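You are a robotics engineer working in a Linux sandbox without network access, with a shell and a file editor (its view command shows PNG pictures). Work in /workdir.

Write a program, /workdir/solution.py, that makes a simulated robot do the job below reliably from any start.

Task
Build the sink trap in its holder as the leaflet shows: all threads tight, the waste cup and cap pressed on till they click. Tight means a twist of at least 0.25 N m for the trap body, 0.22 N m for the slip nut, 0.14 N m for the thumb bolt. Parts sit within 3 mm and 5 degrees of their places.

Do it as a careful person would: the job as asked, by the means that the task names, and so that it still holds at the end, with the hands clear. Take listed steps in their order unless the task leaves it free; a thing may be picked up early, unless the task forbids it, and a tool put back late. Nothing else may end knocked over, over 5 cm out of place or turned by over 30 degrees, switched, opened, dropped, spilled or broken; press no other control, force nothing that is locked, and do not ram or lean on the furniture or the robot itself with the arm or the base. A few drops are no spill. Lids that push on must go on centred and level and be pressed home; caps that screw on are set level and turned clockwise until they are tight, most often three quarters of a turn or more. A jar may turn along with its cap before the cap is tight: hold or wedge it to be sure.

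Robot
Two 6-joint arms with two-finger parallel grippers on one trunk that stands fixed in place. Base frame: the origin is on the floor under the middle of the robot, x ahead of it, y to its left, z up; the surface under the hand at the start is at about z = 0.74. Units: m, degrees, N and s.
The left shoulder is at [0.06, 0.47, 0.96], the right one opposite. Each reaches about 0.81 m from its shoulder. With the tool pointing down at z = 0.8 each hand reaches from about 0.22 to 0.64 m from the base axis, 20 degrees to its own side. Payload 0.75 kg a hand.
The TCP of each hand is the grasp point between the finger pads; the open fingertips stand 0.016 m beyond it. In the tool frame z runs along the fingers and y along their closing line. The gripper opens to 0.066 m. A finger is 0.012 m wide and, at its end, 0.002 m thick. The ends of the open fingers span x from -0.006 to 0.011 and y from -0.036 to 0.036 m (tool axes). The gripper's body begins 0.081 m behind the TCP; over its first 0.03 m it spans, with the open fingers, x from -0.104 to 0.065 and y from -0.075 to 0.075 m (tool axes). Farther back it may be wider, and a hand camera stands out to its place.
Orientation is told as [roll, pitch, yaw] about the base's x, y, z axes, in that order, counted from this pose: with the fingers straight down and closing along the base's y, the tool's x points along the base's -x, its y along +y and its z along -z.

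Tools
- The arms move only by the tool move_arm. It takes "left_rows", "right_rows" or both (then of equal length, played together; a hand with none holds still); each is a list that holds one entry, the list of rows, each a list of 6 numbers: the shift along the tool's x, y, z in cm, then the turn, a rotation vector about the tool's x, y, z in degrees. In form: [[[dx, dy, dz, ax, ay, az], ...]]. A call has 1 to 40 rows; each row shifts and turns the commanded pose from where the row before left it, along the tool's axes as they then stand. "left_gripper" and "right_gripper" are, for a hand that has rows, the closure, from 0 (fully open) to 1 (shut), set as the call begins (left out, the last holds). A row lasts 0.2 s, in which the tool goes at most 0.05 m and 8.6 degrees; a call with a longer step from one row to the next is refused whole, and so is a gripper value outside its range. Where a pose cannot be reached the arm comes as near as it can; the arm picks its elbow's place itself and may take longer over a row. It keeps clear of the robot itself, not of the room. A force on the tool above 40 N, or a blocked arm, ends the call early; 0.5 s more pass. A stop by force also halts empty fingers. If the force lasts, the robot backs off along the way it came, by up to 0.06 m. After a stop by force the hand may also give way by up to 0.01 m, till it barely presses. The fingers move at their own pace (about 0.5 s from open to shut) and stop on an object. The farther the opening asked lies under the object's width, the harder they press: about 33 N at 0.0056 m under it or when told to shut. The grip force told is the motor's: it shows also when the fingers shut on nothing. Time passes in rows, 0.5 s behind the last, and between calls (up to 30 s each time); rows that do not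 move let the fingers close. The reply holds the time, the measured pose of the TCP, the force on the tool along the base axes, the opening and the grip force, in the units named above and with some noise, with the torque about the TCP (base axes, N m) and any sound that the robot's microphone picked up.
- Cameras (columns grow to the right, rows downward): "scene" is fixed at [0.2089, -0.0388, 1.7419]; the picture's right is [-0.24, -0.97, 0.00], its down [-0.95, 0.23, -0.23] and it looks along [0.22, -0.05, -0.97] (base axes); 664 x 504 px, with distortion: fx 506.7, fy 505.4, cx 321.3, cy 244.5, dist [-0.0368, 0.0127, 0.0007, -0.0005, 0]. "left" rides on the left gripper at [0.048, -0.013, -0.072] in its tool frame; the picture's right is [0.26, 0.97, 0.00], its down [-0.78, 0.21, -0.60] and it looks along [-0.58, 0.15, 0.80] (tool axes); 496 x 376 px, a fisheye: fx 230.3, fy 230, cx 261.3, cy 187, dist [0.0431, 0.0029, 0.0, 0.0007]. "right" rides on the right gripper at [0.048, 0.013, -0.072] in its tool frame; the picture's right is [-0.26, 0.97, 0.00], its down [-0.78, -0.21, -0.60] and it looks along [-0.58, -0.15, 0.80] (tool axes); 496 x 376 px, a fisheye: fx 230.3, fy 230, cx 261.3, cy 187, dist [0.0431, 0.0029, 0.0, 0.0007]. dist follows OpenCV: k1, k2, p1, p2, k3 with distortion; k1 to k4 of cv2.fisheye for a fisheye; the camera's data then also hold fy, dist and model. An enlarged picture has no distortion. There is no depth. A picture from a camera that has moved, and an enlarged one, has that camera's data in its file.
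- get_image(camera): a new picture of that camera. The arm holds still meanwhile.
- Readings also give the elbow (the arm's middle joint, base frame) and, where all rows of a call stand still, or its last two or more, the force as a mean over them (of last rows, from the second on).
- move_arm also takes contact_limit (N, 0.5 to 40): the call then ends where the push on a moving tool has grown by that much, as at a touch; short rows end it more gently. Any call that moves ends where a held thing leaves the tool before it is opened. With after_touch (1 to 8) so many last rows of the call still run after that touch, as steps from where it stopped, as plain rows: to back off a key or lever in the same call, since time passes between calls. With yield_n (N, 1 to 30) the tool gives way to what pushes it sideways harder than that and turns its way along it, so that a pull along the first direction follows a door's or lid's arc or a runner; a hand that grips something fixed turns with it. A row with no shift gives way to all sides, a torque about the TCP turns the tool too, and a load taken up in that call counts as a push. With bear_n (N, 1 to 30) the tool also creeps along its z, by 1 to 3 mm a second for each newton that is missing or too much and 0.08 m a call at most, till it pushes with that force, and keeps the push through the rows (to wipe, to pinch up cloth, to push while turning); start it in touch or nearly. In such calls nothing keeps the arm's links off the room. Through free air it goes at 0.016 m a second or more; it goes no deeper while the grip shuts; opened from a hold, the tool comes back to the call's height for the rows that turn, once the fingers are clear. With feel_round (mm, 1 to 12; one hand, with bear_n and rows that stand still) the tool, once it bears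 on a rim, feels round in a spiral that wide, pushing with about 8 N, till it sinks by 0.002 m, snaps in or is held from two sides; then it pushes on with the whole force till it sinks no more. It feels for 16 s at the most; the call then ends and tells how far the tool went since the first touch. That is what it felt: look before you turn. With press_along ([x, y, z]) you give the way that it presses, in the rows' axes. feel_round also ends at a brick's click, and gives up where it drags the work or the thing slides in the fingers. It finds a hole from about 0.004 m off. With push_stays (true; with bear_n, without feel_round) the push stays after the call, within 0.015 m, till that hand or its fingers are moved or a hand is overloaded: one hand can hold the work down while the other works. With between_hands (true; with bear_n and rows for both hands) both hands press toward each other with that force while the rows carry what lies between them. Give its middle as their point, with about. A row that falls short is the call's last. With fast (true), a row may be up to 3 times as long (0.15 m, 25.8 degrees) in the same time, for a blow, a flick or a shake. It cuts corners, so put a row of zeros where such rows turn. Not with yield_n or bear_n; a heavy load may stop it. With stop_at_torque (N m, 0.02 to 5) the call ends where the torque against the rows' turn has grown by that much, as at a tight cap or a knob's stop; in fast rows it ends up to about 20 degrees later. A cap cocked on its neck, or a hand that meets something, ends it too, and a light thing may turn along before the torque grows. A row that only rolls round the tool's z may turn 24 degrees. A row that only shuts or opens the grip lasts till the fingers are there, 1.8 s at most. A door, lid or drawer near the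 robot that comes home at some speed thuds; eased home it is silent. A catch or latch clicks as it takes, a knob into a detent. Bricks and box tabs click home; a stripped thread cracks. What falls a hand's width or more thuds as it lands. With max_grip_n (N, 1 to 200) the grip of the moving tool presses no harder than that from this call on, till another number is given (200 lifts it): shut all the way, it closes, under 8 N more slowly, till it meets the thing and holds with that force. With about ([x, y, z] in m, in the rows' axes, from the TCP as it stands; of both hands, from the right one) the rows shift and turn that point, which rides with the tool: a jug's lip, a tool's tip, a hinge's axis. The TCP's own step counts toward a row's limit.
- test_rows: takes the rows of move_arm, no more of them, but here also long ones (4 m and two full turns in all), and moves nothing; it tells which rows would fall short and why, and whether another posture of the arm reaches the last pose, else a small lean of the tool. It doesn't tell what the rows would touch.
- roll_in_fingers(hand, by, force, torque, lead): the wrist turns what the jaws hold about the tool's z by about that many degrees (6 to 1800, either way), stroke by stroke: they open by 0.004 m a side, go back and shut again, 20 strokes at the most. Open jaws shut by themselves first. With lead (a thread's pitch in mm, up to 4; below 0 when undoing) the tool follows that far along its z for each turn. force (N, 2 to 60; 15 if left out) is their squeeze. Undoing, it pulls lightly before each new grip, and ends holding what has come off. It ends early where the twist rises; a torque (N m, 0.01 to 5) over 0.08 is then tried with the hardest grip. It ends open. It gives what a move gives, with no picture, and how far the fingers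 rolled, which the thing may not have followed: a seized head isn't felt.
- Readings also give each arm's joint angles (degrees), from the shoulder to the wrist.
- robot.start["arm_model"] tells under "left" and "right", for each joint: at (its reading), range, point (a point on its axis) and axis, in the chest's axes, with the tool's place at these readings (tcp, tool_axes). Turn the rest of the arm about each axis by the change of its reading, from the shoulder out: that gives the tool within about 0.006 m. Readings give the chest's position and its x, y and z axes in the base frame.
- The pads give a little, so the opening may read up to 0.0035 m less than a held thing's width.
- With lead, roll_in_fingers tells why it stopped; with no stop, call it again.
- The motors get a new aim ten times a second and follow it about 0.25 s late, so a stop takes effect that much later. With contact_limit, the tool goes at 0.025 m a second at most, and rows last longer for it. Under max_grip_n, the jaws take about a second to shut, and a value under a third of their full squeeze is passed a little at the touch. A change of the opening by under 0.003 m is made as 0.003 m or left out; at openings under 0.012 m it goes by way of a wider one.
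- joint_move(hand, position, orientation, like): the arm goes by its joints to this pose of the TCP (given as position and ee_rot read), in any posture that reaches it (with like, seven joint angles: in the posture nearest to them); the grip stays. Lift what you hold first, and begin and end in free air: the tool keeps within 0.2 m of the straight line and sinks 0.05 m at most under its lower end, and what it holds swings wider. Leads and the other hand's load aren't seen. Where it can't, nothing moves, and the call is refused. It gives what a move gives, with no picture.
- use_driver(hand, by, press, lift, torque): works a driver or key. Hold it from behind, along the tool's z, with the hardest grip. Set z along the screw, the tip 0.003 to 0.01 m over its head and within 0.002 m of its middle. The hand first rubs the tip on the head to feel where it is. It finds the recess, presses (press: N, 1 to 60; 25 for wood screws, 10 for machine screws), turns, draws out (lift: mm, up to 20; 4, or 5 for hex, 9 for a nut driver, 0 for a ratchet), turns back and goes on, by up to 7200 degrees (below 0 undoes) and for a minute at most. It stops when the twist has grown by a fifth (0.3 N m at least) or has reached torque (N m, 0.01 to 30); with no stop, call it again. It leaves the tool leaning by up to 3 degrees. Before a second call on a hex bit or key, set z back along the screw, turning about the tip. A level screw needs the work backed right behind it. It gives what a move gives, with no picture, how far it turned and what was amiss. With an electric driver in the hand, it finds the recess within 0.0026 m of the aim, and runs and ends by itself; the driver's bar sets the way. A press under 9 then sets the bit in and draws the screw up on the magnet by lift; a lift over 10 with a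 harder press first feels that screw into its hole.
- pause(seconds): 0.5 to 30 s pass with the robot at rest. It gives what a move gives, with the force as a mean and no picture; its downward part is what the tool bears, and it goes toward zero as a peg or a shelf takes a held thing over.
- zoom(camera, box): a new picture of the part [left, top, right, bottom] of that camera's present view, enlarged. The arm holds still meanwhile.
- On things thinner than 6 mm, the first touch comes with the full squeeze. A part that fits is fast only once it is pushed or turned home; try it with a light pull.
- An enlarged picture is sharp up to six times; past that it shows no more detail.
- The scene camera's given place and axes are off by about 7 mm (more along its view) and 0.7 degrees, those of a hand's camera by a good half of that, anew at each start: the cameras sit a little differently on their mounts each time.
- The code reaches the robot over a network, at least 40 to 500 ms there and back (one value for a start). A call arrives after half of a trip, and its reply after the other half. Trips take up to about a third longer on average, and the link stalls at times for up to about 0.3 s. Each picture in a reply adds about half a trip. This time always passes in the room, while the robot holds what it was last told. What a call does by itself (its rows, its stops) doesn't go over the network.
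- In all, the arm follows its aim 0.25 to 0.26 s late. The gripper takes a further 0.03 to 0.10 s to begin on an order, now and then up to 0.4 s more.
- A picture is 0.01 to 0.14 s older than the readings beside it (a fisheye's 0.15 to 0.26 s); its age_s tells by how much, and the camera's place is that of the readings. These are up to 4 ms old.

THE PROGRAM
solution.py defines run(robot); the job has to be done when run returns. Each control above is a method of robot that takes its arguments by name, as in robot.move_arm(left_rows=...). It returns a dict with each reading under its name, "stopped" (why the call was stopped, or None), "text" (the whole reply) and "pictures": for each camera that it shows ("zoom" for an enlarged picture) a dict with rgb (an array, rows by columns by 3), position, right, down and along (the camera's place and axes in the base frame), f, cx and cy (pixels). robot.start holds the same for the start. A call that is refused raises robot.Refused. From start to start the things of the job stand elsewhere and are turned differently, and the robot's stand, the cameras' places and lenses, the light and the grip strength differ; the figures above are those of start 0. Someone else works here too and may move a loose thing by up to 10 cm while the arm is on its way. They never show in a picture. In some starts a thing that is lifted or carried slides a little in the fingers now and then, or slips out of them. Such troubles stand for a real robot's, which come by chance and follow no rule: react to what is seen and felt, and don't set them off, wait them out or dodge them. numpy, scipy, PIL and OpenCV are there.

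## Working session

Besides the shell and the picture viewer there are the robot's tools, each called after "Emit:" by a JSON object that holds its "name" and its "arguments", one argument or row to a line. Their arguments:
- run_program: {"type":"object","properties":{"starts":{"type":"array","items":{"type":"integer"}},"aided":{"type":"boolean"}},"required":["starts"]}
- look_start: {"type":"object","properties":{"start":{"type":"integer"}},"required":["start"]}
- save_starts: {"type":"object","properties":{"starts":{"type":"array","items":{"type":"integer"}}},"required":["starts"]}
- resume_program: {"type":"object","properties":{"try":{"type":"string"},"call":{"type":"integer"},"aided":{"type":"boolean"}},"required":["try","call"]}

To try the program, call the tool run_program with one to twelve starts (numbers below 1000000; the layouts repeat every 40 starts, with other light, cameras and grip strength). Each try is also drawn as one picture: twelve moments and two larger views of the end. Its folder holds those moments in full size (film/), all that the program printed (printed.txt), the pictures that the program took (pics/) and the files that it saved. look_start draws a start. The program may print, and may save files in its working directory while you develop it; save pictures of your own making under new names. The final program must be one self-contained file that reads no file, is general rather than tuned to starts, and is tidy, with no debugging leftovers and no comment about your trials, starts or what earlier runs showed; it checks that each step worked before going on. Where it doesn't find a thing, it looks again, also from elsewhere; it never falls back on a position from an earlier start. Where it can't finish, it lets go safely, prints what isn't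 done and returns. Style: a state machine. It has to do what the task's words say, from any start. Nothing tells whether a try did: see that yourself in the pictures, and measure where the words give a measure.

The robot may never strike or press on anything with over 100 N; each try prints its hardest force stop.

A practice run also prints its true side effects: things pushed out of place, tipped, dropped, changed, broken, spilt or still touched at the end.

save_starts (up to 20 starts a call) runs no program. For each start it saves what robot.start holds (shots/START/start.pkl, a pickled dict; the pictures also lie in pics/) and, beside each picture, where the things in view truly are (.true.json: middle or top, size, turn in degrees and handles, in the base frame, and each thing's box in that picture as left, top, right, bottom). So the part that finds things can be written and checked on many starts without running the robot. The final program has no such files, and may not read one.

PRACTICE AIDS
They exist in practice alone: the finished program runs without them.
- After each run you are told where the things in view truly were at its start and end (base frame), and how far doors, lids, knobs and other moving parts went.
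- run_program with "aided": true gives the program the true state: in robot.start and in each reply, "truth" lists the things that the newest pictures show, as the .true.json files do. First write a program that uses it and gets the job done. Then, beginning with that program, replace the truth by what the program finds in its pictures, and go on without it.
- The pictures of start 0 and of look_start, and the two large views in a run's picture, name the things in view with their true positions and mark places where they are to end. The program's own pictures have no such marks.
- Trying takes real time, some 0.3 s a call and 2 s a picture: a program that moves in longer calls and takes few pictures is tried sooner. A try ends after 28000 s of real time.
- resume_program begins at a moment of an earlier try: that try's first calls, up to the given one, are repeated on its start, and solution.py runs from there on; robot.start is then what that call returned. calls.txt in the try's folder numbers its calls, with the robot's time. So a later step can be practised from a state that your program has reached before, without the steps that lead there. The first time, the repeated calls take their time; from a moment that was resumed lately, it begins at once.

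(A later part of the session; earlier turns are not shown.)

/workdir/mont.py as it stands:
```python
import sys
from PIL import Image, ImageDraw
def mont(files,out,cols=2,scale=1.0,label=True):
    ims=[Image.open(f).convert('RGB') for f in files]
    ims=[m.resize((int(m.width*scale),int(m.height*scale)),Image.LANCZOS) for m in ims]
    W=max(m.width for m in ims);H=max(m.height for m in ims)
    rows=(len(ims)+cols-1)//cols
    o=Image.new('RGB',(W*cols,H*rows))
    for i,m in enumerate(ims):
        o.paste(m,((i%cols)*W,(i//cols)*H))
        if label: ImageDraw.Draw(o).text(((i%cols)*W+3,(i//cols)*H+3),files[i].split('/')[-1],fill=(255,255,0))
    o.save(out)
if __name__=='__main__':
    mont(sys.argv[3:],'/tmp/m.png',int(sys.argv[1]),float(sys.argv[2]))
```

Emit:
{"name": "run_program", "arguments": {
  "starts": [217,251,253,259,261,270,272,274,275,277,278,279],
  "aided": true
}}

```text
start 217: the program ran to its end; ended at 1346 s after 711 calls; force stops 0; side effects: none; picture: runs/042_start217/film.png
truly, at the start (base frame, m): sediment cup middle [0.503, 0.06, 0.776], turned -90.0 degrees; sealing ring middle [0.408, 0.06, 0.757], turned -90.0 degrees; dip tube middle [0.293, -0.058, 0.795], turned -105.0 degrees; red washer middle [0.271, 0.1, 0.749], turned 158.0 degrees; sealing ring middle [0.408, -0.19, 0.757], turned -90.0 degrees; waste strainer middle [0.503, -0.28, 0.756], turned -90.0 degrees; trap body middle [0.521, 0.194, 0.776], turned 78.0 degrees; slip nut middle [0.282, 0.208, 0.755], turned -139.0 degrees; waste cup middle [0.503, -0.19, 0.768], turned -90.0 degrees; thumb bolt middle [0.314, -0.006, 0.758], turned 41.0 degrees; waste cap middle [0.304, -0.224, 0.755], turned -127.0 degrees; trap holder middle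 [0.453, -0.065, 0.762], turned -90.0 degrees; blue work board middle [0.418, -0.065, 0.751], turned -90.0 degrees; sink trap leaflet middle [0.694, 0.035, 0.873], turned -87.0 degrees
truly, at the end (base frame, m): sediment cup middle [0.454, -0.065, 0.786], turned 180.0 degrees; sealing ring middle [0.453, -0.065, 0.804], turned -160.0 degrees; dip tube middle [0.454, -0.066, 0.886], turned -24.0 degrees; red washer middle [0.454, -0.065, 0.877], turned -72.0 degrees; sealing ring middle [0.454, -0.066, 0.959], turned 8.0 degrees; waste strainer middle [0.454, -0.065, 0.955], turned -76.0 degrees; trap body middle [0.439, -0.065, 0.84], turned -90.0 degrees; slip nut middle [0.454, -0.065, 0.875], turned -28.0 degrees; waste cup middle [0.454, -0.066, 0.94], turned 139.0 degrees; thumb bolt middle [0.454, -0.066, 0.958], turned -24.0 degrees; waste cap middle [0.454, -0.066, 0.977], turned 137.0 degrees
red washer: it is not where it was
The sink trap is built.

start 251: the program ran to its end; ended at 1501 s after 745 calls; force stops 0; side effects: none; picture: runs/042_start251/film.png
truly, at the start (base frame, m): sediment cup middle [0.553, 0.16, 0.776], turned -90.0 degrees; sealing ring middle [0.458, 0.16, 0.757], turned -90.0 degrees; dip tube middle [0.347, 0.121, 0.795], turned 69.0 degrees; red washer middle [0.326, -0.103, 0.751], turned -47.0 degrees; sealing ring middle [0.458, -0.09, 0.757], turned -90.0 degrees; waste strainer middle [0.553, -0.18, 0.756], turned -90.0 degrees; trap body middle [0.53, 0.281, 0.776], turned 1.0 degrees; slip nut middle [0.379, -0.02, 0.758], turned -59.0 degrees; waste cup middle [0.535, -0.086, 0.768], turned -11.0 degrees; thumb bolt middle [0.457, -0.183, 0.758], turned 46.0 degrees; waste cap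 middle [0.334, -0.231, 0.753], turned 20.0 degrees; blue work board middle [0.468, 0.035, 0.751], turned -90.0 degrees; trap holder middle [0.503, 0.035, 0.762], turned -90.0 degrees; sink trap leaflet middle [0.743, 0.023, 0.873], turned -89.0 degrees
truly, at the end (base frame, m): sediment cup middle [0.503, 0.035, 0.786], turned -91.0 degrees; sealing ring middle [0.502, 0.035, 0.804], turned -24.0 degrees; dip tube middle [0.503, 0.035, 0.886], turned 162.0 degrees; red washer middle [0.503, 0.035, 0.877], turned -16.0 degrees; sealing ring middle [0.502, 0.035, 0.959], turned -21.0 degrees; waste strainer middle [0.502, 0.035, 0.955], turned -8.0 degrees; trap body middle [0.488, 0.036, 0.84], turned -92.0 degrees; slip nut middle [0.503, 0.035, 0.875], turned -108.0 degrees; waste cup middle [0.503, 0.035, 0.939], turned -52.0 degrees; thumb bolt middle [0.503, 0.035, 0.958], turned -87.0 degrees; waste cap middle [0.503, 0.035, 0.977], turned 173.0 degrees
red washer: the fingers closed to 0 mm on it
The sink trap is built.

start 253: the program ran to its end; ended at 1418 s after 752 calls; force stops 0; side effects: none; picture: runs/042_start253/film.png
truly, at the start (base frame, m): sediment cup middle [0.547, 0.134, 0.776], turned 94.0 degrees; sealing ring middle [0.458, 0.11, 0.757], turned -90.0 degrees; dip tube middle [0.367, -0.139, 0.795], turned 180.0 degrees; red washer middle [0.343, 0.133, 0.751], turned -50.0 degrees; sealing ring middle [0.458, -0.14, 0.757], turned -90.0 degrees; waste strainer middle [0.573, -0.291, 0.753], turned -103.0 degrees; trap body middle [0.56, 0.253, 0.776], turned 91.0 degrees; slip nut middle [0.312, -0.036, 0.755], turned -16.0 degrees; waste cup middle [0.564, -0.144, 0.768], turned 100.0 degrees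; thumb bolt middle [0.326, -0.226, 0.759], turned 159.0 degrees; waste cap middle [0.39, -0.019, 0.755], turned -60.0 degrees; blue work board middle [0.468, -0.015, 0.751], turned -90.0 degrees; trap holder middle [0.503, -0.015, 0.762], turned -90.0 degrees
truly, at the end (base frame, m): sediment cup middle [0.503, -0.015, 0.786], turned -1.0 degrees; sealing ring middle [0.503, -0.015, 0.804], turned -158.0 degrees; dip tube middle [0.503, -0.015, 0.886], turned 122.0 degrees; red washer middle [0.503, -0.015, 0.877], turned -59.0 degrees; sealing ring middle [0.504, -0.014, 0.959], turned -33.0 degrees; waste strainer middle [0.503, -0.014, 0.955], turned -16.0 degrees; trap body middle [0.488, -0.014, 0.84], turned -93.0 degrees; slip nut middle [0.503, -0.015, 0.875], turned -91.0 degrees; waste cup middle [0.503, -0.015, 0.94], turned 48.0 degrees; thumb bolt middle [0.503, -0.015, 0.958], turned -43.0 degrees; waste cap middle [0.503, -0.015, 0.977], turned -102.0 degrees
thumb bolt: it is not where it was
The sink trap is built.

start 259: the program ran to its end; ended at 1679 s after 868 calls; force stops 0; side effects: none; picture: runs/042_start259/film.png
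truly, at the start (base frame, m): sediment cup middle [0.553, 0.01, 0.776], turned -90.0 degrees; sealing ring middle [0.458, 0.01, 0.757], turned -90.0 degrees; dip tube middle [0.386, 0.22, 0.756], turned -92.0 degrees; red washer middle [0.314, -0.026, 0.748], turned -54.0 degrees; sealing ring middle [0.458, -0.24, 0.757], turned -90.0 degrees; waste strainer middle [0.515, -0.333, 0.756], turned 119.0 degrees; trap body middle [0.525, 0.13, 0.776], turned -135.0 degrees; slip nut middle [0.379, -0.11, 0.758], turned -14.0 degrees; waste cup middle [0.553, -0.24, 0.768], turned -90.0 degrees; thumb bolt middle [0.313, -0.155, 0.75], turned -110.0 degrees; waste cap middle [0.378, -0.302, 0.755], turned 127.0 degrees; blue work board middle [0.468, -0.115, 0.751], turned -90.0 degrees; trap holder middle [0.503, -0.115, 0.762], turned -90.0 degrees; sink trap leaflet middle [0.745, -0.197, 0.873], turned -90.0 degrees
truly, at the end (base frame, m): sediment cup middle [0.503, -0.115, 0.786], turned 180.0 degrees; sealing ring middle [0.504, -0.114, 0.804], turned -86.0 degrees; dip tube middle [0.503, -0.115, 0.886], turned -54.0 degrees; red washer middle [0.503, -0.115, 0.877], turned -167.0 degrees; sealing ring middle [0.503, -0.114, 0.959], turned -75.0 degrees; waste strainer middle [0.504, -0.114, 0.955], turned 74.0 degrees; trap body middle [0.488, -0.114, 0.84], turned -94.0 degrees; slip nut middle [0.503, -0.115, 0.875], turned -33.0 degrees; waste cup middle [0.503, -0.115, 0.94], turned 151.0 degrees; thumb bolt middle [0.503, -0.115, 0.958], turned 180.0 degrees; waste cap middle [0.503, -0.115, 0.977], turned 41.0 degrees
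The sink trap is built.

start 261: the program ran to its end; ended at 2250 s after 1063 calls; force stops 0; side effects: none; picture: runs/042_start261/film.png
truly, at the start (base frame, m): sediment cup middle [0.553, 0.11, 0.776], turned -90.0 degrees; sealing ring middle [0.458, 0.11, 0.757], turned -90.0 degrees; dip tube middle [0.367, 0.243, 0.795], turned 51.0 degrees; red washer middle [0.323, -0.068, 0.75], turned -124.0 degrees; sealing ring middle [0.458, -0.14, 0.757], turned -90.0 degrees; waste strainer middle [0.567, -0.221, 0.756], turned -22.0 degrees; trap body middle [0.547, 0.215, 0.776], turned 8.0 degrees; slip nut middle [0.319, 0.076, 0.756], turned -153.0 degrees; waste cup middle [0.553, -0.14, 0.768], turned -90.0 degrees; thumb bolt middle [0.352, 0.164, 0.758], turned 8.0 degrees; waste cap middle [0.373, -0.204, 0.755], turned -56.0 degrees; blue work board middle [0.468, -0.015, 0.751], turned -90.0 degrees; trap holder middle [0.503, -0.015, 0.762], turned -90.0 degrees
truly, at the end (base frame, m): sediment cup middle [0.504, -0.015, 0.786], turned -90.0 degrees; sealing ring middle [0.504, -0.015, 0.804], turned -147.0 degrees; dip tube middle [0.505, -0.016, 0.886], turned 131.0 degrees; red washer middle [0.504, -0.016, 0.877], turned 120.0 degrees; sealing ring middle [0.504, -0.016, 0.959], turned -8.0 degrees; waste strainer middle [0.505, -0.015, 0.956], turned 72.0 degrees; trap body middle [0.489, -0.015, 0.84], turned -90.0 degrees; slip nut middle [0.504, -0.015, 0.875], turned 132.0 degrees; waste cup middle [0.505, -0.016, 0.94], turned -124.0 degrees; thumb bolt middle [0.507, -0.015, 0.963], turned 158.0 degrees; waste cap middle [0.373, -0.204, 0.755], turned -56.0 degrees
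thumb bolt: the fingers closed to 0 mm on it
thumb bolt: the fingers closed to 0 mm on it
thumb bolt: the fingers closed to 0 mm on it
thumb bolt: the fingers closed to 0 mm on it
thumb bolt: the fingers closed to 1 mm on it
thumb bolt: the fingers closed to 0 mm on it
thumb bolt: the fingers closed to 0 mm on it
thumb bolt: the fingers closed to 0 mm on it
thumb bolt: the fingers closed to 0 mm on it
thumb bolt: the fingers closed to 1 mm on it

start 270: the program ran to its end; ended at 1604 s after 869 calls; force stops 0; side effects: none; picture: runs/042_start270/film.png
truly, at the start (base frame, m): sediment cup middle [0.553, 0.11, 0.776], turned -90.0 degrees; sealing ring middle [0.458, 0.11, 0.757], turned -90.0 degrees; dip tube middle [0.443, 0.195, 0.795], turned -72.0 degrees; red washer middle [0.336, 0.002, 0.751], turned -170.0 degrees; sealing ring middle [0.458, -0.14, 0.757], turned -90.0 degrees; waste strainer middle [0.604, -0.279, 0.756], turned -141.0 degrees; trap body middle [0.66, 0.238, 0.768], turned 126.0 degrees; slip nut middle [0.319, 0.212, 0.756], turned 71.0 degrees; waste cup middle [0.54, -0.143, 0.768], turned 5.0 degrees; thumb bolt middle [0.504, -0.303, 0.75], turned -78.0 degrees; waste cap middle [0.339, -0.284, 0.753], turned -127.0 degrees; blue work board middle [0.468, -0.015, 0.751], turned -90.0 degrees; trap holder middle [0.503, -0.015, 0.762], turned -90.0 degrees
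truly, at the end (base frame, m): sediment cup middle [0.504, -0.015, 0.786], turned 180.0 degrees; sealing ring middle [0.504, -0.015, 0.804], turned -144.0 degrees; dip tube middle [0.504, -0.016, 0.886], turned 13.0 degrees; red washer middle [0.504, -0.015, 0.877], turned 135.0 degrees; sealing ring middle [0.505, -0.016, 0.959], turned -38.0 degrees; waste strainer middle [0.504, -0.016, 0.955], turned -81.0 degrees; trap body middle [0.489, -0.015, 0.84], turned -91.0 degrees; slip nut middle [0.504, -0.015, 0.875], turned 164.0 degrees; waste cup middle [0.504, -0.016, 0.94], turned -60.0 degrees; thumb bolt middle [0.504, -0.016, 0.958], turned 74.0 degrees; waste cap middle [0.504, -0.016, 0.977], turned -1.0 degrees
The sink trap is built.

start 272: the program ran to its end; ended at 1507 s after 739 calls; force stops 0; side effects: none; picture: runs/042_start272/film.png
truly, at the start (base frame, m): sediment cup middle [0.566, 0.056, 0.776], turned 120.0 degrees; sealing ring middle [0.458, 0.06, 0.757], turned -90.0 degrees; dip tube middle [0.368, 0.137, 0.795], turned -40.0 degrees; red washer middle [0.404, -0.1, 0.751], turned -95.0 degrees; sealing ring middle [0.458, -0.19, 0.757], turned -90.0 degrees; waste strainer middle [0.571, -0.276, 0.756], turned 109.0 degrees; trap body middle [0.538, 0.155, 0.782], turned -90.0 degrees; slip nut middle [0.322, -0.034, 0.757], turned 145.0 degrees; waste cup middle [0.553, -0.19, 0.768], turned -90.0 degrees; thumb bolt middle [0.391, -0.31, 0.758], turned -44.0 degrees; waste cap middle [0.32, -0.247, 0.753], turned 56.0 degrees; blue work board middle [0.468, -0.065, 0.751], turned -90.0 degrees; trap holder middle [0.503, -0.065, 0.762], turned -90.0 degrees
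truly, at the end (base frame, m): sediment cup middle [0.503, -0.065, 0.786], turned 89.0 degrees; sealing ring middle [0.503, -0.065, 0.804], turned -173.0 degrees; dip tube middle [0.503, -0.064, 0.886], turned -87.0 degrees; red washer middle [0.503, -0.065, 0.877], turned -14.0 degrees; sealing ring middle [0.503, -0.064, 0.959], turned -42.0 degrees; waste strainer middle [0.503, -0.064, 0.955], turned 176.0 degrees; trap body middle [0.488, -0.065, 0.84], turned -89.0 degrees; slip nut middle [0.503, -0.065, 0.875], turned 88.0 degrees; waste cup middle [0.503, -0.064, 0.94], turned 166.0 degrees; thumb bolt middle [0.503, -0.064, 0.958], turned -54.0 degrees; waste cap middle [0.503, -0.064, 0.977], turned -71.0 degrees
The sink trap is built.

start 274: the program ran to its end; ended at 1638 s after 778 calls; force stops 0; side effects: none; picture: runs/042_start274/film.png
truly, at the start (base frame, m): sediment cup middle [0.528, 0.104, 0.776], turned -86.0 degrees; sealing ring middle [0.408, 0.11, 0.757], turned -90.0 degrees; dip tube middle [0.284, -0.013, 0.795], turned 28.0 degrees; red washer middle [0.322, 0.066, 0.751], turned -118.0 degrees; sealing ring middle [0.408, -0.14, 0.757], turned -90.0 degrees; waste strainer middle [0.489, -0.256, 0.756], turned 90.0 degrees; trap body middle [0.468, 0.19, 0.776], turned 12.0 degrees; slip nut middle [0.322, -0.113, 0.758], turned -53.0 degrees; waste cup middle [0.503, -0.14, 0.768], turned -90.0 degrees; thumb bolt middle [0.349, 0.166, 0.758], turned -148.0 degrees; waste cap middle [0.405, -0.21, 0.755], turned -2.0 degrees; blue work board middle [0.418, -0.015, 0.751], turned -90.0 degrees; trap holder middle [0.453, -0.015, 0.762], turned -90.0 degrees
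truly, at the end (base frame, m): sediment cup middle [0.453, -0.016, 0.786], turned -91.0 degrees; sealing ring middle [0.453, -0.016, 0.804], turned -170.0 degrees; dip tube middle [0.453, -0.015, 0.886], turned -7.0 degrees; red washer middle [0.453, -0.016, 0.877], turned -39.0 degrees; sealing ring middle [0.453, -0.015, 0.959], turned 5.0 degrees; waste strainer middle [0.453, -0.014, 0.955], turned 6.0 degrees; trap body middle [0.438, -0.016, 0.84], turned -90.0 degrees; slip nut middle [0.453, -0.016, 0.875], turned -107.0 degrees; waste cup middle [0.453, -0.015, 0.94], turned -176.0 degrees; thumb bolt middle [0.453, -0.015, 0.958], turned -168.0 degrees; waste cap middle [0.453, -0.015, 0.977], turned -55.0 degrees
The sink trap is built.

start 275: the program ran to its end; ended at 1991 s after 968 calls; force stops 0; side effects: bt bolt on the floor; picture: runs/042_start275/film.png
truly, at the start (base frame, m): sediment cup middle [0.503, 0.06, 0.776], turned -90.0 degrees; sealing ring middle [0.408, 0.06, 0.757], turned -90.0 degrees; dip tube middle [0.347, 0.12, 0.795], turned -22.0 degrees; red washer middle [0.383, 0.191, 0.751], turned -119.0 degrees; sealing ring middle [0.408, -0.19, 0.757], turned -90.0 degrees; waste strainer middle [0.528, -0.276, 0.756], turned 91.0 degrees; trap body middle [0.499, 0.231, 0.766], turned 75.0 degrees; slip nut middle [0.336, -0.058, 0.758], turned -141.0 degrees; waste cup middle [0.503, -0.19, 0.768], turned -90.0 degrees; thumb bolt middle [0.292, -0.292, 0.758], turned 142.0 degrees; waste cap middle [0.338, -0.24, 0.755], turned 39.0 degrees; trap holder middle [0.453, -0.065, 0.762], turned -90.0 degrees; blue work board middle [0.418, -0.065, 0.751], turned -90.0 degrees; sink trap leaflet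 middle [0.708, -0.101, 0.873], turned -91.0 degrees
truly, at the end (base frame, m): sediment cup middle [0.455, -0.073, 0.81], turned 173.0 degrees; sealing ring middle [0.453, -0.09, 0.805], turned -7.0 degrees; dip tube middle [0.442, -0.171, 0.788], turned 120.0 degrees; red washer middle [0.443, -0.161, 0.789], turned -1.0 degrees; sealing ring middle [0.444, -0.286, 0.75], turned 50.0 degrees; waste strainer middle [0.488, 0.024, 0.762], turned 166.0 degrees; trap body middle [0.433, -0.124, 0.798], turned 90.0 degrees; slip nut middle [0.444, -0.159, 0.79], turned 29.0 degrees; waste cup middle [0.435, -0.223, 0.779], turned 176.0 degrees; thumb bolt middle [0.458, 0.82, 0.01], turned 139.0 degrees; waste cap middle [0.338, -0.24, 0.755], turned 39.0 degrees
waste strainer: the right hand's camera does not see what it should
waste strainer: the right hand's camera does not see what it should
waste strainer: the right hand's camera does not see what it should
waste strainer: the right hand's camera does not see what it should
waste strainer: the right hand's camera does not see what it should
waste strainer: the right hand's camera does not see what it should
thumb bolt: the left hand's camera does not see what it should
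thumb bolt: the left hand's camera does not see what it should
thumb bolt: the left hand's camera does not see what it should
thumb bolt: the left hand's camera does not see what it should
thumb bolt: the helping hand has no hold on the waste cup
thumb bolt: the left hand's camera does not see what it should
thumb bolt: the helping hand has no hold on the waste cup
thumb bolt: the left hand's camera does not see what it should
thumb bolt: the left hand's camera does not see what it should
thumb bolt: the left hand's camera does not see what it should

start 277: the program ran to its end; ended at 1561 s after 857 calls; force stops 0; side effects: none; picture: runs/042_start277/film.png
truly, at the start (base frame, m): sediment cup middle [0.553, 0.11, 0.776], turned -90.0 degrees; sealing ring middle [0.458, 0.11, 0.757], turned -90.0 degrees; dip tube middle [0.411, 0.244, 0.795], turned -139.0 degrees; red washer middle [0.379, 0.089, 0.751], turned -6.0 degrees; sealing ring middle [0.458, -0.14, 0.757], turned -90.0 degrees; waste strainer middle [0.551, -0.294, 0.753], turned -74.0 degrees; trap body middle [0.569, 0.208, 0.776], turned 145.0 degrees; slip nut middle [0.373, 0.03, 0.758], turned -90.0 degrees; waste cup middle [0.532, -0.179, 0.768], turned -87.0 degrees; thumb bolt middle [0.332, -0.176, 0.758], turned -158.0 degrees; waste cap middle [0.321, -0.048, 0.753], turned -31.0 degrees; blue work board middle [0.468, -0.015, 0.751], turned -90.0 degrees; trap holder middle [0.503, -0.015, 0.762], turned -90.0 degrees
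truly, at the end (base frame, m): sediment cup middle [0.504, -0.015, 0.786], turned 180.0 degrees; sealing ring middle [0.505, -0.014, 0.804], turned 179.0 degrees; dip tube middle [0.504, -0.015, 0.886], turned -120.0 degrees; red washer middle [0.504, -0.015, 0.877], turned 40.0 degrees; sealing ring middle [0.505, -0.015, 0.959], turned -46.0 degrees; waste strainer middle [0.504, -0.015, 0.955], turned 33.0 degrees; trap body middle [0.489, -0.015, 0.84], turned -90.0 degrees; slip nut middle [0.504, -0.015, 0.875], turned -48.0 degrees; waste cup middle [0.504, -0.015, 0.94], turned -143.0 degrees; thumb bolt middle [0.504, -0.015, 0.958], turned -74.0 degrees; waste cap middle [0.504, -0.015, 0.977], turned 50.0 degrees
waste strainer: it is not where it was
The sink trap is built.

start 278: the program ran to its end; ended at 1940 s after 908 calls; force stops 0; side effects: none; picture: runs/042_start278/film.png
truly, at the start (base frame, m): sediment cup middle [0.503, 0.11, 0.776], turned -90.0 degrees; sealing ring middle [0.408, 0.11, 0.757], turned -90.0 degrees; dip tube middle [0.392, 0.209, 0.795], turned 170.0 degrees; red washer middle [0.277, 0.188, 0.751], turned 54.0 degrees; sealing ring middle [0.408, -0.14, 0.757], turned -90.0 degrees; waste strainer middle [0.49, -0.278, 0.756], turned 53.0 degrees; trap body middle [0.479, 0.215, 0.776], turned -159.0 degrees; slip nut middle [0.295, -0.14, 0.758], turned 109.0 degrees; waste cup middle [0.503, -0.14, 0.768], turned -90.0 degrees; thumb bolt middle [0.255, -0.339, 0.75], turned -112.0 degrees; waste cap middle [0.37, -0.285, 0.754], turned -15.0 degrees; blue work board middle [0.418, -0.015, 0.751], turned -90.0 degrees; trap holder middle [0.453, -0.015, 0.762], turned -90.0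 degrees; sink trap leaflet middle [0.693, 0.1, 0.873], turned -85.0 degrees
truly, at the end (base frame, m): sediment cup middle [0.453, -0.015, 0.786], turned -180.0 degrees; sealing ring middle [0.452, -0.014, 0.804], turned 135.0 degrees; dip tube middle [0.453, -0.015, 0.886], turned 38.0 degrees; red washer middle [0.453, -0.014, 0.877], turned 150.0 degrees; sealing ring middle [0.453, -0.015, 0.959], turned -116.0 degrees; waste strainer middle [0.452, -0.016, 0.955], turned 35.0 degrees; trap body middle [0.438, -0.015, 0.84], turned -89.0 degrees; slip nut middle [0.453, -0.015, 0.875], turned 33.0 degrees; waste cup middle [0.453, -0.015, 0.94], turned -180.0 degrees; thumb bolt middle [0.453, -0.015, 0.958], turned 134.0 degrees; waste cap middle [0.453, -0.015, 0.977], turned 68.0 degrees
waste strainer: it is not seen to sit right
waste strainer: it is not seen to sit right
waste strainer: it is not seen to sit right
waste strainer: it is not seen to sit right
The sink trap is built.

start 279: the program ran to its end; ended at 1530 s after 848 calls; force stops 0; side effects: none; picture: runs/042_start279/film.png
truly, at the start (base frame, m): sediment cup middle [0.553, 0.01, 0.776], turned -90.0 degrees; sealing ring middle [0.458, 0.01, 0.757], turned -90.0 degrees; dip tube middle [0.397, 0.144, 0.795], turned 107.0 degrees; red washer middle [0.389, 0.018, 0.751], turned 109.0 degrees; sealing ring middle [0.458, -0.24, 0.757], turned -90.0 degrees; waste strainer middle [0.616, -0.381, 0.754], turned -146.0 degrees; trap body middle [0.529, 0.099, 0.776], turned 90.0 degrees; slip nut middle [0.319, -0.018, 0.756], turned 74.0 degrees; waste cup middle [0.574, -0.283, 0.768], turned -91.0 degrees; thumb bolt middle [0.281, 0.067, 0.75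], turned -10.0 degrees; waste cap middle [0.389, -0.196, 0.755], turned -173.0 degrees; blue work board middle [0.468, -0.115, 0.751], turned -90.0 degrees; trap holder middle [0.503, -0.115, 0.762], turned -90.0 degrees
truly, at the end (base frame, m): sediment cup middle [0.504, -0.114, 0.786], turned 180.0 degrees; sealing ring middle [0.504, -0.114, 0.804], turned 172.0 degrees; dip tube middle [0.505, -0.113, 0.886], turned 12.0 degrees; red washer middle [0.504, -0.114, 0.877], turned 86.0 degrees; sealing ring middle [0.505, -0.113, 0.959], turned -77.0 degrees; waste strainer middle [0.505, -0.114, 0.955], turned -118.0 degrees; trap body middle [0.489, -0.113, 0.84], turned -92.0 degrees; slip nut middle [0.504, -0.114, 0.875], turned 28.0 degrees; waste cup middle [0.505, -0.113, 0.94], turned 164.0 degrees; thumb bolt middle [0.505, -0.113, 0.958], turned 131.0 degrees; waste cap middle [0.505, -0.113, 0.977], turned 57.0 degrees
thumb bolt: it is not where it was
The sink trap is built.
```

```bash
cd /workdir; grep -l Traceback runs/042_*/out.txt; f=runs/042_start261/out.txt; n=$(grep -n "waste strainer: done" $f | cut -d: -f1); tail -n +$n $f | grep -v "travel" | cut -c1-175 | head -120
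```

```text
## waste strainer: done
plan [thumb bolt] call 533 t1152.9 real 2391 cpu 87
  pick left 68 cost 3.2 at [ 343.4  176.1  757.5] tilt 90 
take [thumb bolt] call 533 t1152.9 real 2391 cpu 87
  look95 l q0.86 st0.87 d0.3° [-0.1  0.6 -0.5] focus0.85 [ 2.4  1.1 -1.2] 6° err[-0.5 -0.4 -1.3] tilt 89/90 0.2s
    glide#537 z34.1 [-0.1 -1.3 -0.8] 0.4° F[ 2.6 -3.4 -1.4]
  look96 l q0.85 st0.90 d0.1° [-0.3  0.1 -0.2] focus0.86 [ 0.1 -0.1 -0. ] 1° err[-0.3 -0.4 -1.3] tilt 89/90 0.2s
    glide#539 z20.6 [-0.1 -1.1  0.5] 0.2° F[ 1.5 -2.1  0. ]
    glide#540 z8.9 [ 0.3 -0.9 -0. ] 0.0° F[ 1.9 -2.4  0.8]
    squeeze#541 w18.6 gf33.5
    glide#542 z48.5 [ 0.5 -0.  -1.6] 0.1° F[ 2.8 -3.8 -1.2]
   load97 q0.84 w18.6 [-0.1  0.3  0.5] [ 0.4  0.1 -1.4] err[ 0.1 -0.5  0.4] tilt 89/90
insert [thumb bolt] call 543 t1177.1 real 2424 cpu 88
  look98 l q0.75 st0.74 d0.1° [ 1.2  0.7  1. ] top err[-0.7 -0.7 -0.6] tilt 1/0 0.2s
   load98 q0.85 w18.6 [-0.2 -0.  -0.4] [ 0.3 -0.2 -0.8] err[-0.4  0.1 -0.3] tilt 0/1
    glide#546 z252.7 [-0.2  0.4  0.2] 0.1° F[ 1.  -1.6 -1.3]
  look99 l q0.80 st0.80 d0.1° [ 0.1 -0.   0.8] top err[-0.3 -0.8 -0.7] tilt 1/0 0.1s
   load99 q0.87 w18.6 [-0.9  1.3 -0.7] [ 0.3 -0.2 -0.7] err[-0.3 -0.5 -0.2] tilt 1/0
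    glide#548 z248.9 [ 0.1  0.4 -3.6] 0.4° F[-2.1  3.4 -2. ]
    glide#549 z251.8 [ 0.1 -0.6 -0.8] 0.2° F[-0.1 -0.2 -0.3]
    glide#550 z243.5 [ 0.3 -1.  -1. ] 0.1° F[ 1.9 -5.6 -0.8]
    glide#551 z242.8 [-0.1  0.7 -1.7] 0.1° F[ 0.7 -1.7 -1.7]
    glide#552 z242.6 [-0.3  0.7 -1.9] 0.2° F[ 1.4 -1.9 -1.5]
  look100 l q0.82 st0.81 d0.1° [ 0.3  0.1  0.2] top err[ 0.2 -0.8 -0.6] tilt 1/0 0.2s
   load100 q0.86 w18.6 [-0.4  1.5 -0.9] [ 0.5 -0.4 -0.9] err[-1.1 -0.3 -0. ] tilt 1/1
    glide#554 z244.5 [ 0.8  0.6 -0.3] 0.2° F[ 1.5 -1.5 -1.4]
    glide#555 z244.5 [ 0.8  0.5 -0.3] 0.1° F[-1.4  3.8 -1.5]
    glide#556 z244.7 [ 0.6  0.3 -0.2] 0.1° F[ 0.6 -1.1 -0.6]
  look101 l q0.79 st0.79 d0.1° [ 0.3  0.3  0.1] top err[ 0.3 -0.8 -0.5] tilt 0/0 0.1s
   load101 q0.87 w18.6 [-0.1  2.4  0.3] [ 0.8  0.  -1.6] err[-2.  -0.4 -0.5] tilt 2/3
    glide#558 z245.0 [ 0.1  0.6 -0.3] 0.3° F[-1.9  1.5 -0.5]
    glide#559 z245.8 [ 0.4  0.4  0.5] 0.2° F[-1.   2.2 -0.7]
  look102 l q0.78 st0.78 d0.1° [ 0.1  0.2 -0.2] top err[ 0.5 -0.7 -0.4] tilt 0/0 0.1s
   load102 q0.88 w18.6 [-0.1  1.4 -0.1] [ 0.3 -0.  -0.7] err[-1.8 -0.4 -0.8] tilt 1/5
    glide#561 z244.5 [ 0.7  1.3 -1.1] 0.2° F[-0.5  0.3 -0.9]
    glide#562 z246.3 [ 0.6  1.1  0.7] 0.2° F[-0.6  2.  -0.8]
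    glide#563 z245.8 [ 0.1  0.2  0.3] 0.2° F[-0.3  0.  -1.1]
    glide#564 z239.0 [ 0.9 -0.4  2.5] 0.4° F[ 1.4 -2.7  0.9]
    glide#565 z239.1 [ 1.1 -0.9  6.6] 1.1° F[ 1.9 -3.3  3.6]
    glide#566 z238.8 [ 0.9 -0.9  6.3] 0.9° F[ 0.   0.6  2.8]
    glide#567 z239.4 [ 0.9 -0.5  6.8] 0.7° F[-0.8  2.4 -0.2]
    push#568 3 pad[  1.3  -0.7 239. ] F[ 2.1 -3.5  2.5] w18.6
   stroke#569 t1226.0 turned 35 Mz 11 truth 128.0 0.97
    glide#571 z258.7 [ 0.2 -2.   4.4] 0.7° F[-0.5 -1.  -0.5]
inspect [thumb bolt] call 571 t1230.5 real 2541 cpu 90
  look103 l q0.83 st0.84 d0.3° [-0.4 -0.6  0.4] focus0.54 [ 1.2  0.8 -1.5] 2° err[ 0.8 -0.6 -1.6] tilt 1/54 0.5s
  sits True [   0.3    0.4  192.4] level 193.9 tilt 0.7
screw [thumb bolt] call 572 t1230.5 real 2543 cpu 91
  look104 l q0.82 st0.82 d0.3° [-1.4 -0.7 -2. ] top err[ 0.5 -0.9 -0. ] tilt 0/54 0.3s
    glide#576 z210.2 [ 0.2  0.5  2.2] 0.1° F[-1.2  1.  -0.7]
  look105 l q0.81 st0.81 d0.1° [-0.1 -0.2  0.3] top err[ 0.2 -1.  -0.1] tilt 0/54 0.3s
    glide#578 z204.0 [-0.4 -0.3  2. ] 0.2° F[-1.5  1.  -1. ]
    glide#579 z197.1 [ 0.1 -1.3 -0.4] 0.1° F[-0.8  0.5 -0.3]
    glide#580 z199.1 [ 0.4 -1.1  1.6] 0.5° F[-0.6  0.8  0.1]
    glide#581 z199.0 [ 1.4 -1.1  1.5] 0.6° F[ 2.5 -1.7 -0.4]
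    glide#582 z197.3 [ 0.4 -0.4 -0.2] 0.4° F[ 1.9 -1.1 -0.1]
    squeeze#583 w55.7 gf33.1
  sweep right 44 0 start 95 span 80 cost 5.7
  look106 r q0.86 st0.85 d0.2° [-0.6  0.3 -0.9] top err[ 0.5 -2.3  0.1] tilt 0/54 0.3s
    glide#586 z254.5 [-1.5 -0.5 -1.4] 0.4° F[-4.5 -1.8 -2.2]
  look107 r q0.85 st0.84 d0.1° [ 0.1 -0.1  0.2] top err[ 0.2 -2.8  0.2] tilt 1/54 0.2s
    glide#588 z244.6 [-0.9 -0.2  0.1] 0.4° F[ 3.5  3.3  0.8]
    glide#589 z232.8 [ 1.7  0.2 -3.1] 0.3° F[ 3.5  2.   0. ]
    glide#590 z231.7 [ 0.4 -0.5 -4.2] 0.5° F[ 6.7  2.9  1.8]
    glide#591 z230.4 [-0.4 -0.8 -5.5] 0.5° F[ 3.5  0.8  1.2]
    glide#592 z232.0 [-0.4  0.1 -3.9] 0.3° F[ 4.9  4.3  0.6]
    glide#593 z241.5 [-1.1 -0.3 -3. ] 0.4° F[ 0.3  0.2 -0.7]
    glide#594 z246.4 [ 0.5  0.9  1.9] 0.3° F[ 4.6  3.1  1. ]
    glide#595 z235.7 [ 0.9 -0.5 -0.2] 0.2° F[ 3.2  2.2  1.1]
    glide#596 z231.5 [-0.9 -1.3 -4.4] 0.6° F[-0.2  0.3 -0.8]
    glide#597 z235.5 [-0.1 -0.7 -0.4] 0.1° F[ 2.6  2.7 -0.3]
  look108 r q0.85 st0.85 d0.0° [-0.3 -0.2  0.2] focus0.63 [ 0.4  0.8  0.3] 0° err[-4.3 -2.9 -0.5] tilt 0/53 0.4s
    glide#612 z231.2 [ 0.   0.1  0.1] 0.1° F[-1.9 -1.6 -1.9]
    squeeze#613 w0.0 gf0.1
## thumb bolt: the fingers closed to 0 mm on it
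recover [thumb bolt] call 613 t1311.9 real 2792 cpu 95
    glide#615 z271.0 [-0.3 -1.2 -3.4] 0.3° F[ 6.6  3.6  1.7]
    glide#617 z222.1 [ 0.9 -1.9  1.2] 0.3° F[ 1.7 -1.2 -0.7]
survey [thumb bolt] call 617 t1321.0 real 2815 cpu 95
    thumb bolt MISSING
    waste cap err[-0.2  0.1 -0.1] tilt 0/0
plan [thumb bolt] call 628 t1333.2 real 2846 cpu 99
inspect [thumb bolt] call 628 t1333.2 real 2846 cpu 99
  look109 r q0.86 st0.86 d0.1° [ 0.9 -0.   0.5] focus0.75 [-1.6 -0.1  0.6] 0° err[-0.  -0.6  0.5] tilt 0/54 0.4s
  sits True [ -0.4   0.2 194.3] level 193.9 tilt 0.3
screw [thumb bolt] call 630 t1346.9 real 2857 cpu 100
  look110 l q0.82 st0.81 d0.1° [ 0.   0.3  0.1] top err[ 0.9 -0.6 -0.1] tilt 0/54 0.2s
    glide#634 z207.1 [-0.3  0.6 -0.9] 0.3° F[-2.   2.1 -0.4]
  look111 l q0.81 st0.81 d0.0° [-0.1 -0.   0.1] top err[ 0.8 -0.5 -0. ] tilt 0/54 0.3s
    glide#636 z202.6 [ 1.6  0.2  0.6] 0.1° F[-0.4  0.2 -0.3]
    glide#637 z203.0 [ 1.7  0.1  1. ] 0.3° F[-5.1  3.3  0. ]
    glide#638 z204.3 [ 1.9 -0.3  2.2] 0.4° F[-1.7  0.3 -0.6]
    glide#639 z198.6 [ 2.  -0.2  1.1] 0.6° F[ 4.1 -1.5 -1.1]
    glide#640 z197.0 [ 0.9 -0.1 -0.6] 0.2° F[ 0.6 -0.5 -0.2]
    squeeze#641 w56.0 gf32.7
  sweep right 44 0 start 95 span 80 cost 5.4
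  look112 r q0.86 st0.85 d0.1° [-0.8  0.3 -0.7] top err[ 1.2 -1.3  0.2] tilt 0/54 0.4s
    glide#644 z257.5 [-0.1 -1.3  1.4] 0.1° F[-1.3 -1.5 -2.1]
  look113 r q0.86 st0.85 d0.1° [ 0.2  0.2  0.2] top err[ 1.3 -1.6  0.4] tilt 1/54 0.2s
    glide#646 z245.3 [-1.2  0.5  0.6] 0.1° F[ 4.2  2.5  1. ]
    glide#647 z235.6 [-0.1  0.7 -0.6] 0.4° F[ 0.9  0.7  0.4]
  look114 r q0.85 st0.86 d0.0° [ 0.  -0.4  0.1] focus0.60 [ 0.2  0.3 -0. ] 0° err[-3.5 -2.2 -0.6] tilt 1/54 0.3s
    squeeze#662 w0.0 gf25.6
## thumb bolt: the fingers closed to 0 mm on it
recover [thumb bolt] call 662 t1413.4 real 3065 cpu 104
    glide#664 z276.6 [ 0.6  0.3 -1.5] 0.2° F[-4.  -3.2 -2.3]
    glide#666 z219.1 [ 1.2 -0.7 -1.3] 0.2° F[ 1.7 -1.  -0.1]
survey [thumb bolt] call 666 t1422.4 real 3089 cpu 104
    thumb bolt MISSING
    waste cap err[-0.2  0.1 -0.1] tilt 0/0
plan [thumb bolt] call 677 t1434.6 real 3121 cpu 109
inspect [thumb bolt] call 677 t1434.6 real 3121 cpu 109
  look115 r q0.87 st0.87 d0.1° [ 0.3 -0.5 -0.2] focus0.77 [-0.5 -1.5  1.4] 1° err[-3.7 -1.8  0.3] tilt 1/53 0.5s
  sits True [  0.3  -0.9 195. ] level 193.9 tilt 0.8
screw [thumb bolt] call 679 t1449.4 real 3132 cpu 110
  look116 l q0.83 st0.83 d0.0° [ 0.  -0.  -0.1] top err[-3.4 -0.5 -1. ] tilt 0/53 0.3s
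    glide#683 z206.2 [ 0.1  0.9 -1.8] 0.4° F[-0.4  0.7 -0.4]
  look117 l q0.81 st0.81 d0.0° [-0.3 -0.1 -0.1] top err[-3.5 -0.5 -1. ] tilt 0/53 0.3s
    glide#685 z200.3 [-1.2 -0.  -1.8] 0.1° F[-1.4  1.2 -0.7]
    glide#686 z196.2 [ 0.7 -0.2 -1.5] 0.3° F[ 0.5 -1.  -0.5]
```

```bash
cd /workdir; L=runs/042_start261/L; python3 mont.py 3 0.9 $L/d100l.jpg $L/d101l.jpg $L/d102l.jpg $L/d103.jpg $L/d109.jpg $L/d115.jpg; sed -n 1,300p src/d_arm.py
```

```text
# -------------------------------------------------------------------------------------------- arms

FULL_OPENING = 0.066
JOINT_STIFFNESS = np.array([145, 190, 270, 30, 130, 15])  # N m per radian of lag behind the aim
# Each joint lags behind its aim by: a bias, a share of its gravity torque, and friction the way it moves.
LAG_GUESS = DEG * np.array([(0, 0, 0.14), (-0.4, -0.125, 1.02), (-0.15, 0, 0.38),
                            (-0.05, -0.3, 0.17), (-0.1, -0.1, 0.14), (0, 0, 0.12)])
LAG_DOUBT = DEG * np.array([(0.15, 0, 0.02), (0.3, 0.03, 0.05), (0.2, 0.03, 0.04),
                            (0.2, 0.3, 0.03), (0.2, 0.2, 0.03), (0.2, 0, 0.03)])
LAG_NOISE = DEG * np.array([0.08, 0.13, 0.2, 0.25, 0.15, 0.3])
# The hand is off from its readings by: joint offsets, a twist of the whole scene, and a local rest.
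SCENE_PIVOT = np.array([0.5, -0.05, BOARD_TOP])
OFFSET_DOUBT = np.r_[DEG * np.array([1, 1.5, 2, 3, 2.5, 2.5]), DEG * np.array([0.1, 0.1, 0.6]),
                     MM * np.array([10, 10, 2]), [0.4 * DEG] * 3, [1.5 * MM] * 3]
HAND_BOX = (70, 0, 450, 260)
FINGER_BOX = (130, 80, 390, 300)


class Link:
    """The calls to the robot, with its newest readings and the sounds that it reported."""

    def __init__(self, robot):
        self.robot, self.readings, self.sounds = robot, robot.start, []
        self.gains = {camera: white_balance(picture["rgb"]) for camera, picture in robot.start["pictures"].items()}

    def call(self, control, **arguments):
        try:
            reply = getattr(self.robot, control)(**arguments)
        except self.robot.Refused as refusal:
            raise Setback(f"{control} was refused: {refusal}") from None
        if "left_position" in reply:
            self.readings = reply
        self.sounds += [line for line in reply["text"].splitlines() if line.startswith("heard")]
        return reply

    def zoom(self, camera, box):
        reply = self.call("zoom", camera=camera, box=[float(edge) for edge in box])
        return View.of(reply["pictures"]["zoom"], self.gains[camera])


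class Arm:
    """One soft arm. It learns how far its joints lag, and from pictures where its hand truly is."""

    def __init__(self, link, side):
        self.link, self.side = link, side
        self.aim = self.joints
        self.lag_model = LAG_GUESS.copy()
        self.lag_spread = np.array([np.diag(doubt ** 2) for doubt in LAG_DOUBT])
        self.offsets = np.zeros(18)
        self.offset_spread = np.diag(OFFSET_DOUBT ** 2)
        self.last_seen_at = self.joints
        self.mount = inverse(self.told_pose) @ View.of(link.robot.start["pictures"][side]).pose
        self.calibrated = self.has_bearings = False
        self.load = None  # the Thing in the hand, with its pose in the tool frame

    # What the readings say

    def reading(self, name):
        return self.link.readings[f"{self.side}_{name}"]

    @property
    def width(self):
        return self.reading("width")

    @property
    def told_pose(self):
        roll, pitch, yaw = np.radians(self.reading("ee_rot"))
        return shift(*self.reading("position")) @ rz(yaw) @ ry(pitch) @ rx(roll) @ POINTING_DOWN

    @property
    def joints(self):
        """The joint readings, with the digits that rounding took restored from the told pose."""
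        coarse = np.radians(np.delete(self.reading("joint angles"), 2)) * JOINT_SIGNS[self.side]
        rest = np.nan_to_num(wrap(backward(self.side, self.told_pose) - coarse))
        return coarse + np.clip(rest, -0.06 * DEG, 0.06 * DEG)

    @property
    def twist_felt(self):
        """The torque on the hand about the upright through its pad."""
        arm = self.told_pose[:3, :3] @ PAD
        return (self.reading("ft_torque") - np.cross(arm, self.reading("ft_force")))[2]

    # Where the hand truly is

    def corrections(self):
        """The joint offsets, the turn and the shift that the true tool has beyond them."""
        joints, scene, local = self.offsets.reshape(3, 6)
        return joints, twisted(np.eye(4), scene, SCENE_PIVOT), twisted(np.eye(4), local * (1, 1, 1, 0, 0, 0)), local[3:]

    def tool_at(self, readings):
        """The tool's true poses at these joint readings."""
        joints, scene, turn, move = self.corrections()
        poses = forward(self.side, readings + joints)
        poses[..., :3, :3] = turn[:3, :3] @ poses[..., :3, :3]
        poses[..., :3, 3] += move
        return scene @ poses

    @property
    def tool(self):
        return self.tool_at(self.joints)

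    @property
    def pad(self):
        return apply(self.tool, PAD)

    def solve(self, tools):
        """The joint readings at which the tool truly has these poses."""
        joints, scene, turn, move = self.corrections()
        poses = inverse(scene) @ tools
        poses[..., :3, :3] = turn[:3, :3].T @ poses[..., :3, :3]
        poses[..., :3, 3] -= move
        return backward(self.side, poses) - joints

    def camera_doubt(self):
        """How the camera's pose hangs on the offsets, whose spread grows with the way since the last look."""
        way = abs(self.joints - self.last_seen_at)
        self.last_seen_at = self.joints
        drift = np.r_[(0.006 * way) ** 2, np.zeros(6), OFFSET_DOUBT[12:] ** 2 * min(1.0, 0.05 + way.sum() / 2)]
        self.offset_spread += np.diag(drift)
        eye = (self.tool @ self.mount)[:3, 3]
        slopes = np.c_[jacobian(self.side, self.joints + self.offsets[:6], eye),
                       lever(eye - SCENE_PIVOT), lever(eye - self.tool[:3, 3])]
        return slopes, slopes @ self.offset_spread @ slopes.T

    def correct(self, camera, spread, slopes, doubt):
        """Kalman update with the camera pose that a picture gave and the spread that it left."""
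        gain = self.offset_spread @ slopes.T @ inverse(doubt)
        self.offsets += gain @ twist_between(self.tool @ self.mount, camera)
        self.offset_spread -= gain @ (doubt - spread) @ gain.T
        self.offsets[12:] += twist_between(self.tool, camera @ inverse(self.mount))

    def lose_bearings(self):
        self.offset_spread += np.diag(OFFSET_DOUBT ** 2) / 4
        self.has_bearings = False

    def calibrate(self):
        """Finds out how the camera sits on the hand, by the open fingers in its picture."""
        mount = finger_mount(self.link.zoom(self.side, FINGER_BOX), self.mount, self.width)
        if mount is not None:
            self.mount, self.calibrated = mount, True

    def picture(self):
        view = self.link.zoom(self.side, HAND_BOX)
        view.pose = self.tool @ self.mount
        return view

    def gripper(self):
        return Thing("gripper", gripper_shape(self.width), self.tool)

    def carried(self):
        return Thing(self.load.name, self.load.shape, self.tool @ self.load.pose)

    def balls(self, joints, width, loaded=False):
        """Centres and radii of the balls that stand in for the arm at these joint readings."""
        riding = hand_balls(width)
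        if loaded and self.load:
            skin = apply(self.load.pose, self.load.shape.skin[::5])
            riding = np.vstack([riding, np.c_[skin, np.zeros(len(skin))]])
        links = link_balls(self.side, joints)
        centres = np.concatenate([apply(self.tool_at(joints), riding[:, :3]), links], -2)
        return centres, np.r_[riding[:, 3], np.full(links.shape[-2], LINK_RADIUS)]

    def body(self, joints=None):
        return Thing("arm", Balls(*self.balls(self.joints if joints is None else joints, self.width)), np.eye(4))

    # Motion

    def lag_terms(self, joints, ways):
        return np.stack(np.broadcast_arrays(1.0, gravity_torques(self.side, joints), ways), -1)

    def aim_for(self, joints, ways=0.0):
        """What to command so that the joints come to these angles, moving the given ways."""
        return joints + (self.lag_terms(joints, ways) * self.lag_model).sum(-1)

    def learn_lag(self, terms, lag, usable):
        for j in np.flatnonzero(usable):
            spread = self.lag_spread[j]
            variance = terms[j] @ spread @ terms[j] + LAG_NOISE[j] ** 2
            gain, limit = spread @ terms[j] / variance, 2 * np.sqrt(variance)
            self.lag_model[j] += gain * np.clip(lag[j] - terms[j] @ self.lag_model[j], -limit, limit)
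            spread -= np.outer(gain, terms[j] @ spread)

    def jump(self, joints):
        """Goes by the robot's own joint move, after which its commanded pose is known again."""
        aim = self.aim_for(joints)
        pose = forward(self.side, aim)
        turn = pose @ POINTING_DOWN
        angles = np.arctan2(turn[2, 1], turn[2, 2]), -np.arcsin(turn[2, 0]), np.arctan2(turn[1, 0], turn[0, 0])
        self.aim = self.aim_for(self.joints)
        reply = self.link.call(
            "joint_move", hand=self.side, position=pose[:3, 3].tolist(), orientation=np.degrees(angles).tolist(),
            like=np.insert(np.degrees(aim * JOINT_SIGNS[self.side]), 2, 0).tolist())
        if reply["stopped"]:
            self.aim = self.aim_for(self.joints)
            raise Setback(f"the {self.side} arm was stopped: {reply['stopped']}")
        self.aim = aim

    def rows_through(self, aims):
        poses = forward(self.side, np.vstack([self.aim, aims]))
        steps = inverse(poses[:-1]) @ poses[1:]
        return np.array([twist_between(np.eye(4), step) for step in steps])[:, (3, 4, 5, 0, 1, 2)] * np.repeat(
            (100, 1 / DEG), 3)

    def send(self, aims, opening=None, force=None):
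        """Commands joint aims, one row each unless a step is too long. Opening and force set the grip."""
        rows = self.rows_through(aims)
        counts = np.ceil(np.maximum(norm(rows[:, :3]) / 4.6, norm(rows[:, 3:]) / 8.25) + 1e-6).astype(int)
        knots = np.vstack([self.aim, aims])
        aims = np.vstack([np.linspace(a, b, count + 1)[1:] for a, b, count in zip(knots, knots[1:], counts)])
        options = {} if opening is None else {f"{self.side}_gripper": float(np.clip(1 - opening / FULL_OPENING, 0, 1))}
        if force is not None:
            options["max_grip_n"] = force
        for first in range(0, len(aims), 40):
            batch = aims[first:first + 40]
            options[f"{self.side}_rows"] = [self.rows_through(batch).round(5).tolist()]
            reply = self.link.call("move_arm", **options)
            self.aim = batch[-1]
            if reply["stopped"] or "out of reach" in reply["text"]:
                self.jump(self.joints)
                raise Setback(f"the {self.side} arm was stopped: {reply['stopped'] or 'out of reach'}")

    def follow(self, path, free=True, wrench=None, **grip):
        """Runs along a joint path. A free move teaches the lag; a wrench is kept up all the way."""
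        start = self.joints
        steps = np.diff(path, axis=0, prepend=start[None])
        if not (np.isfinite(path).all() and path[:, 4].min() > 9 * DEG and abs(steps).max() < 45 * DEG
                and abs(path[:, (3, 5)]).max() < 173 * DEG):
            raise Setback(f"the {self.side} arm cannot follow its path")
        ways, end = np.clip(steps / (0.05 * DEG), -1, 1), path[-1]
        aims = self.aim_for(path, ways)
        if wrench is None:
            self.send([*aims, aims[-1], aims[-1], self.aim_for(end)], **grip)
        else:
            aims += [self.give_for(joints, wrench) for joints in path]
            self.send([*aims, aims[-1]], **grip)
        self.lag_spread[:, 0, 0] += (0.01 * DEG) ** 2 + (0.003 * (end - start)) ** 2
        if free and wrench is None:
            one_way = np.cumprod(steps[::-1] * ways[-1] > 0, 0)
            moved = (((self.joints - start) * ways[-1] > 0.03 * DEG) | (abs(end - self.joints) > 0.1 * DEG)
                     | (abs((steps[::-1] * one_way).sum(0)) > DEG))
            self.learn_lag(self.lag_terms(end, ways[-1]), aims[-1] - self.joints, moved & (abs(ways[-1]) == 1))

    def give_for(self, joints, wrench):
        """How much farther to aim so that the pad exerts this torque and force."""
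        return jacobian(self.side, joints, apply(forward(self.side, joints), PAD)).T @ wrench / JOINT_STIFFNESS

    def travel(self, stops, **grip):
        """Goes in straight joint lines through the stops, easing in and out."""
        stops = np.vstack([self.joints, stops])
        marks = np.r_[0, np.cumsum(abs(np.diff(stops, axis=0)).max(1) + 1e-6)]
        count = int(marks[-1] / (5 * DEG)) + 3
        along = marks[-1] * (1 - np.cos(np.pi * np.arange(1, count + 1) / count)) / 2
        along = np.union1d(along, marks[1:-1])
        self.follow(np.array([np.interp(along, marks, angles) for angles in stops.T]).T, **grip)

    def glide(self, goal, step=8 * MM, **options):
        """Moves the tool in a straight line."""
        start = self.tool
        twist = twist_between(start, goal)
        count = int(max(norm(twist[3:]) / step, norm(twist[:3]) / (4 * DEG))) + 1
        self.follow(self.solve(np.array([twisted(start, twist * (k + 1) / count) for k in range(count)])), **options)

    def miss(self, goal):
        """How far the pad or the load's foot is off; height counts half, and a turn counts at a finger's length."""
        point = self.load.pose[:3, 3] if self.load else PAD
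        offset = apply(self.tool, point) - apply(goal, point)
        return max(norm(offset * (1, 1, 0.5)), norm(twist_between(self.tool, goal)[:3]) * 0.06)

    def settle(self, goal, tolerance, tries=5, **options):
        """Repeats a move until the sticking joints have come close enough."""
        for _ in range(tries):
            if self.miss(goal) < tolerance:
                break
            self.glide(goal, **options)

    def squeeze(self, opening, force=200, rows=4):
        self.send([self.aim] * rows, opening=opening, force=force)

    def push_down(self, force, rows=3):
        """Presses straight down with about this force and keeps pressing."""
        aim = self.aim_for(self.joints) + self.give_for(self.joints, np.r_[0, 0, 0, -force * UP])
        self.send([*np.linspace(self.aim, aim, 4)[1:], *[aim] * rows])

    def let_go(self, opening):
        """Takes the push off and opens the fingers."""
        self.send([self.aim_for(self.joints)] * 3, opening=opening, force=200)
```

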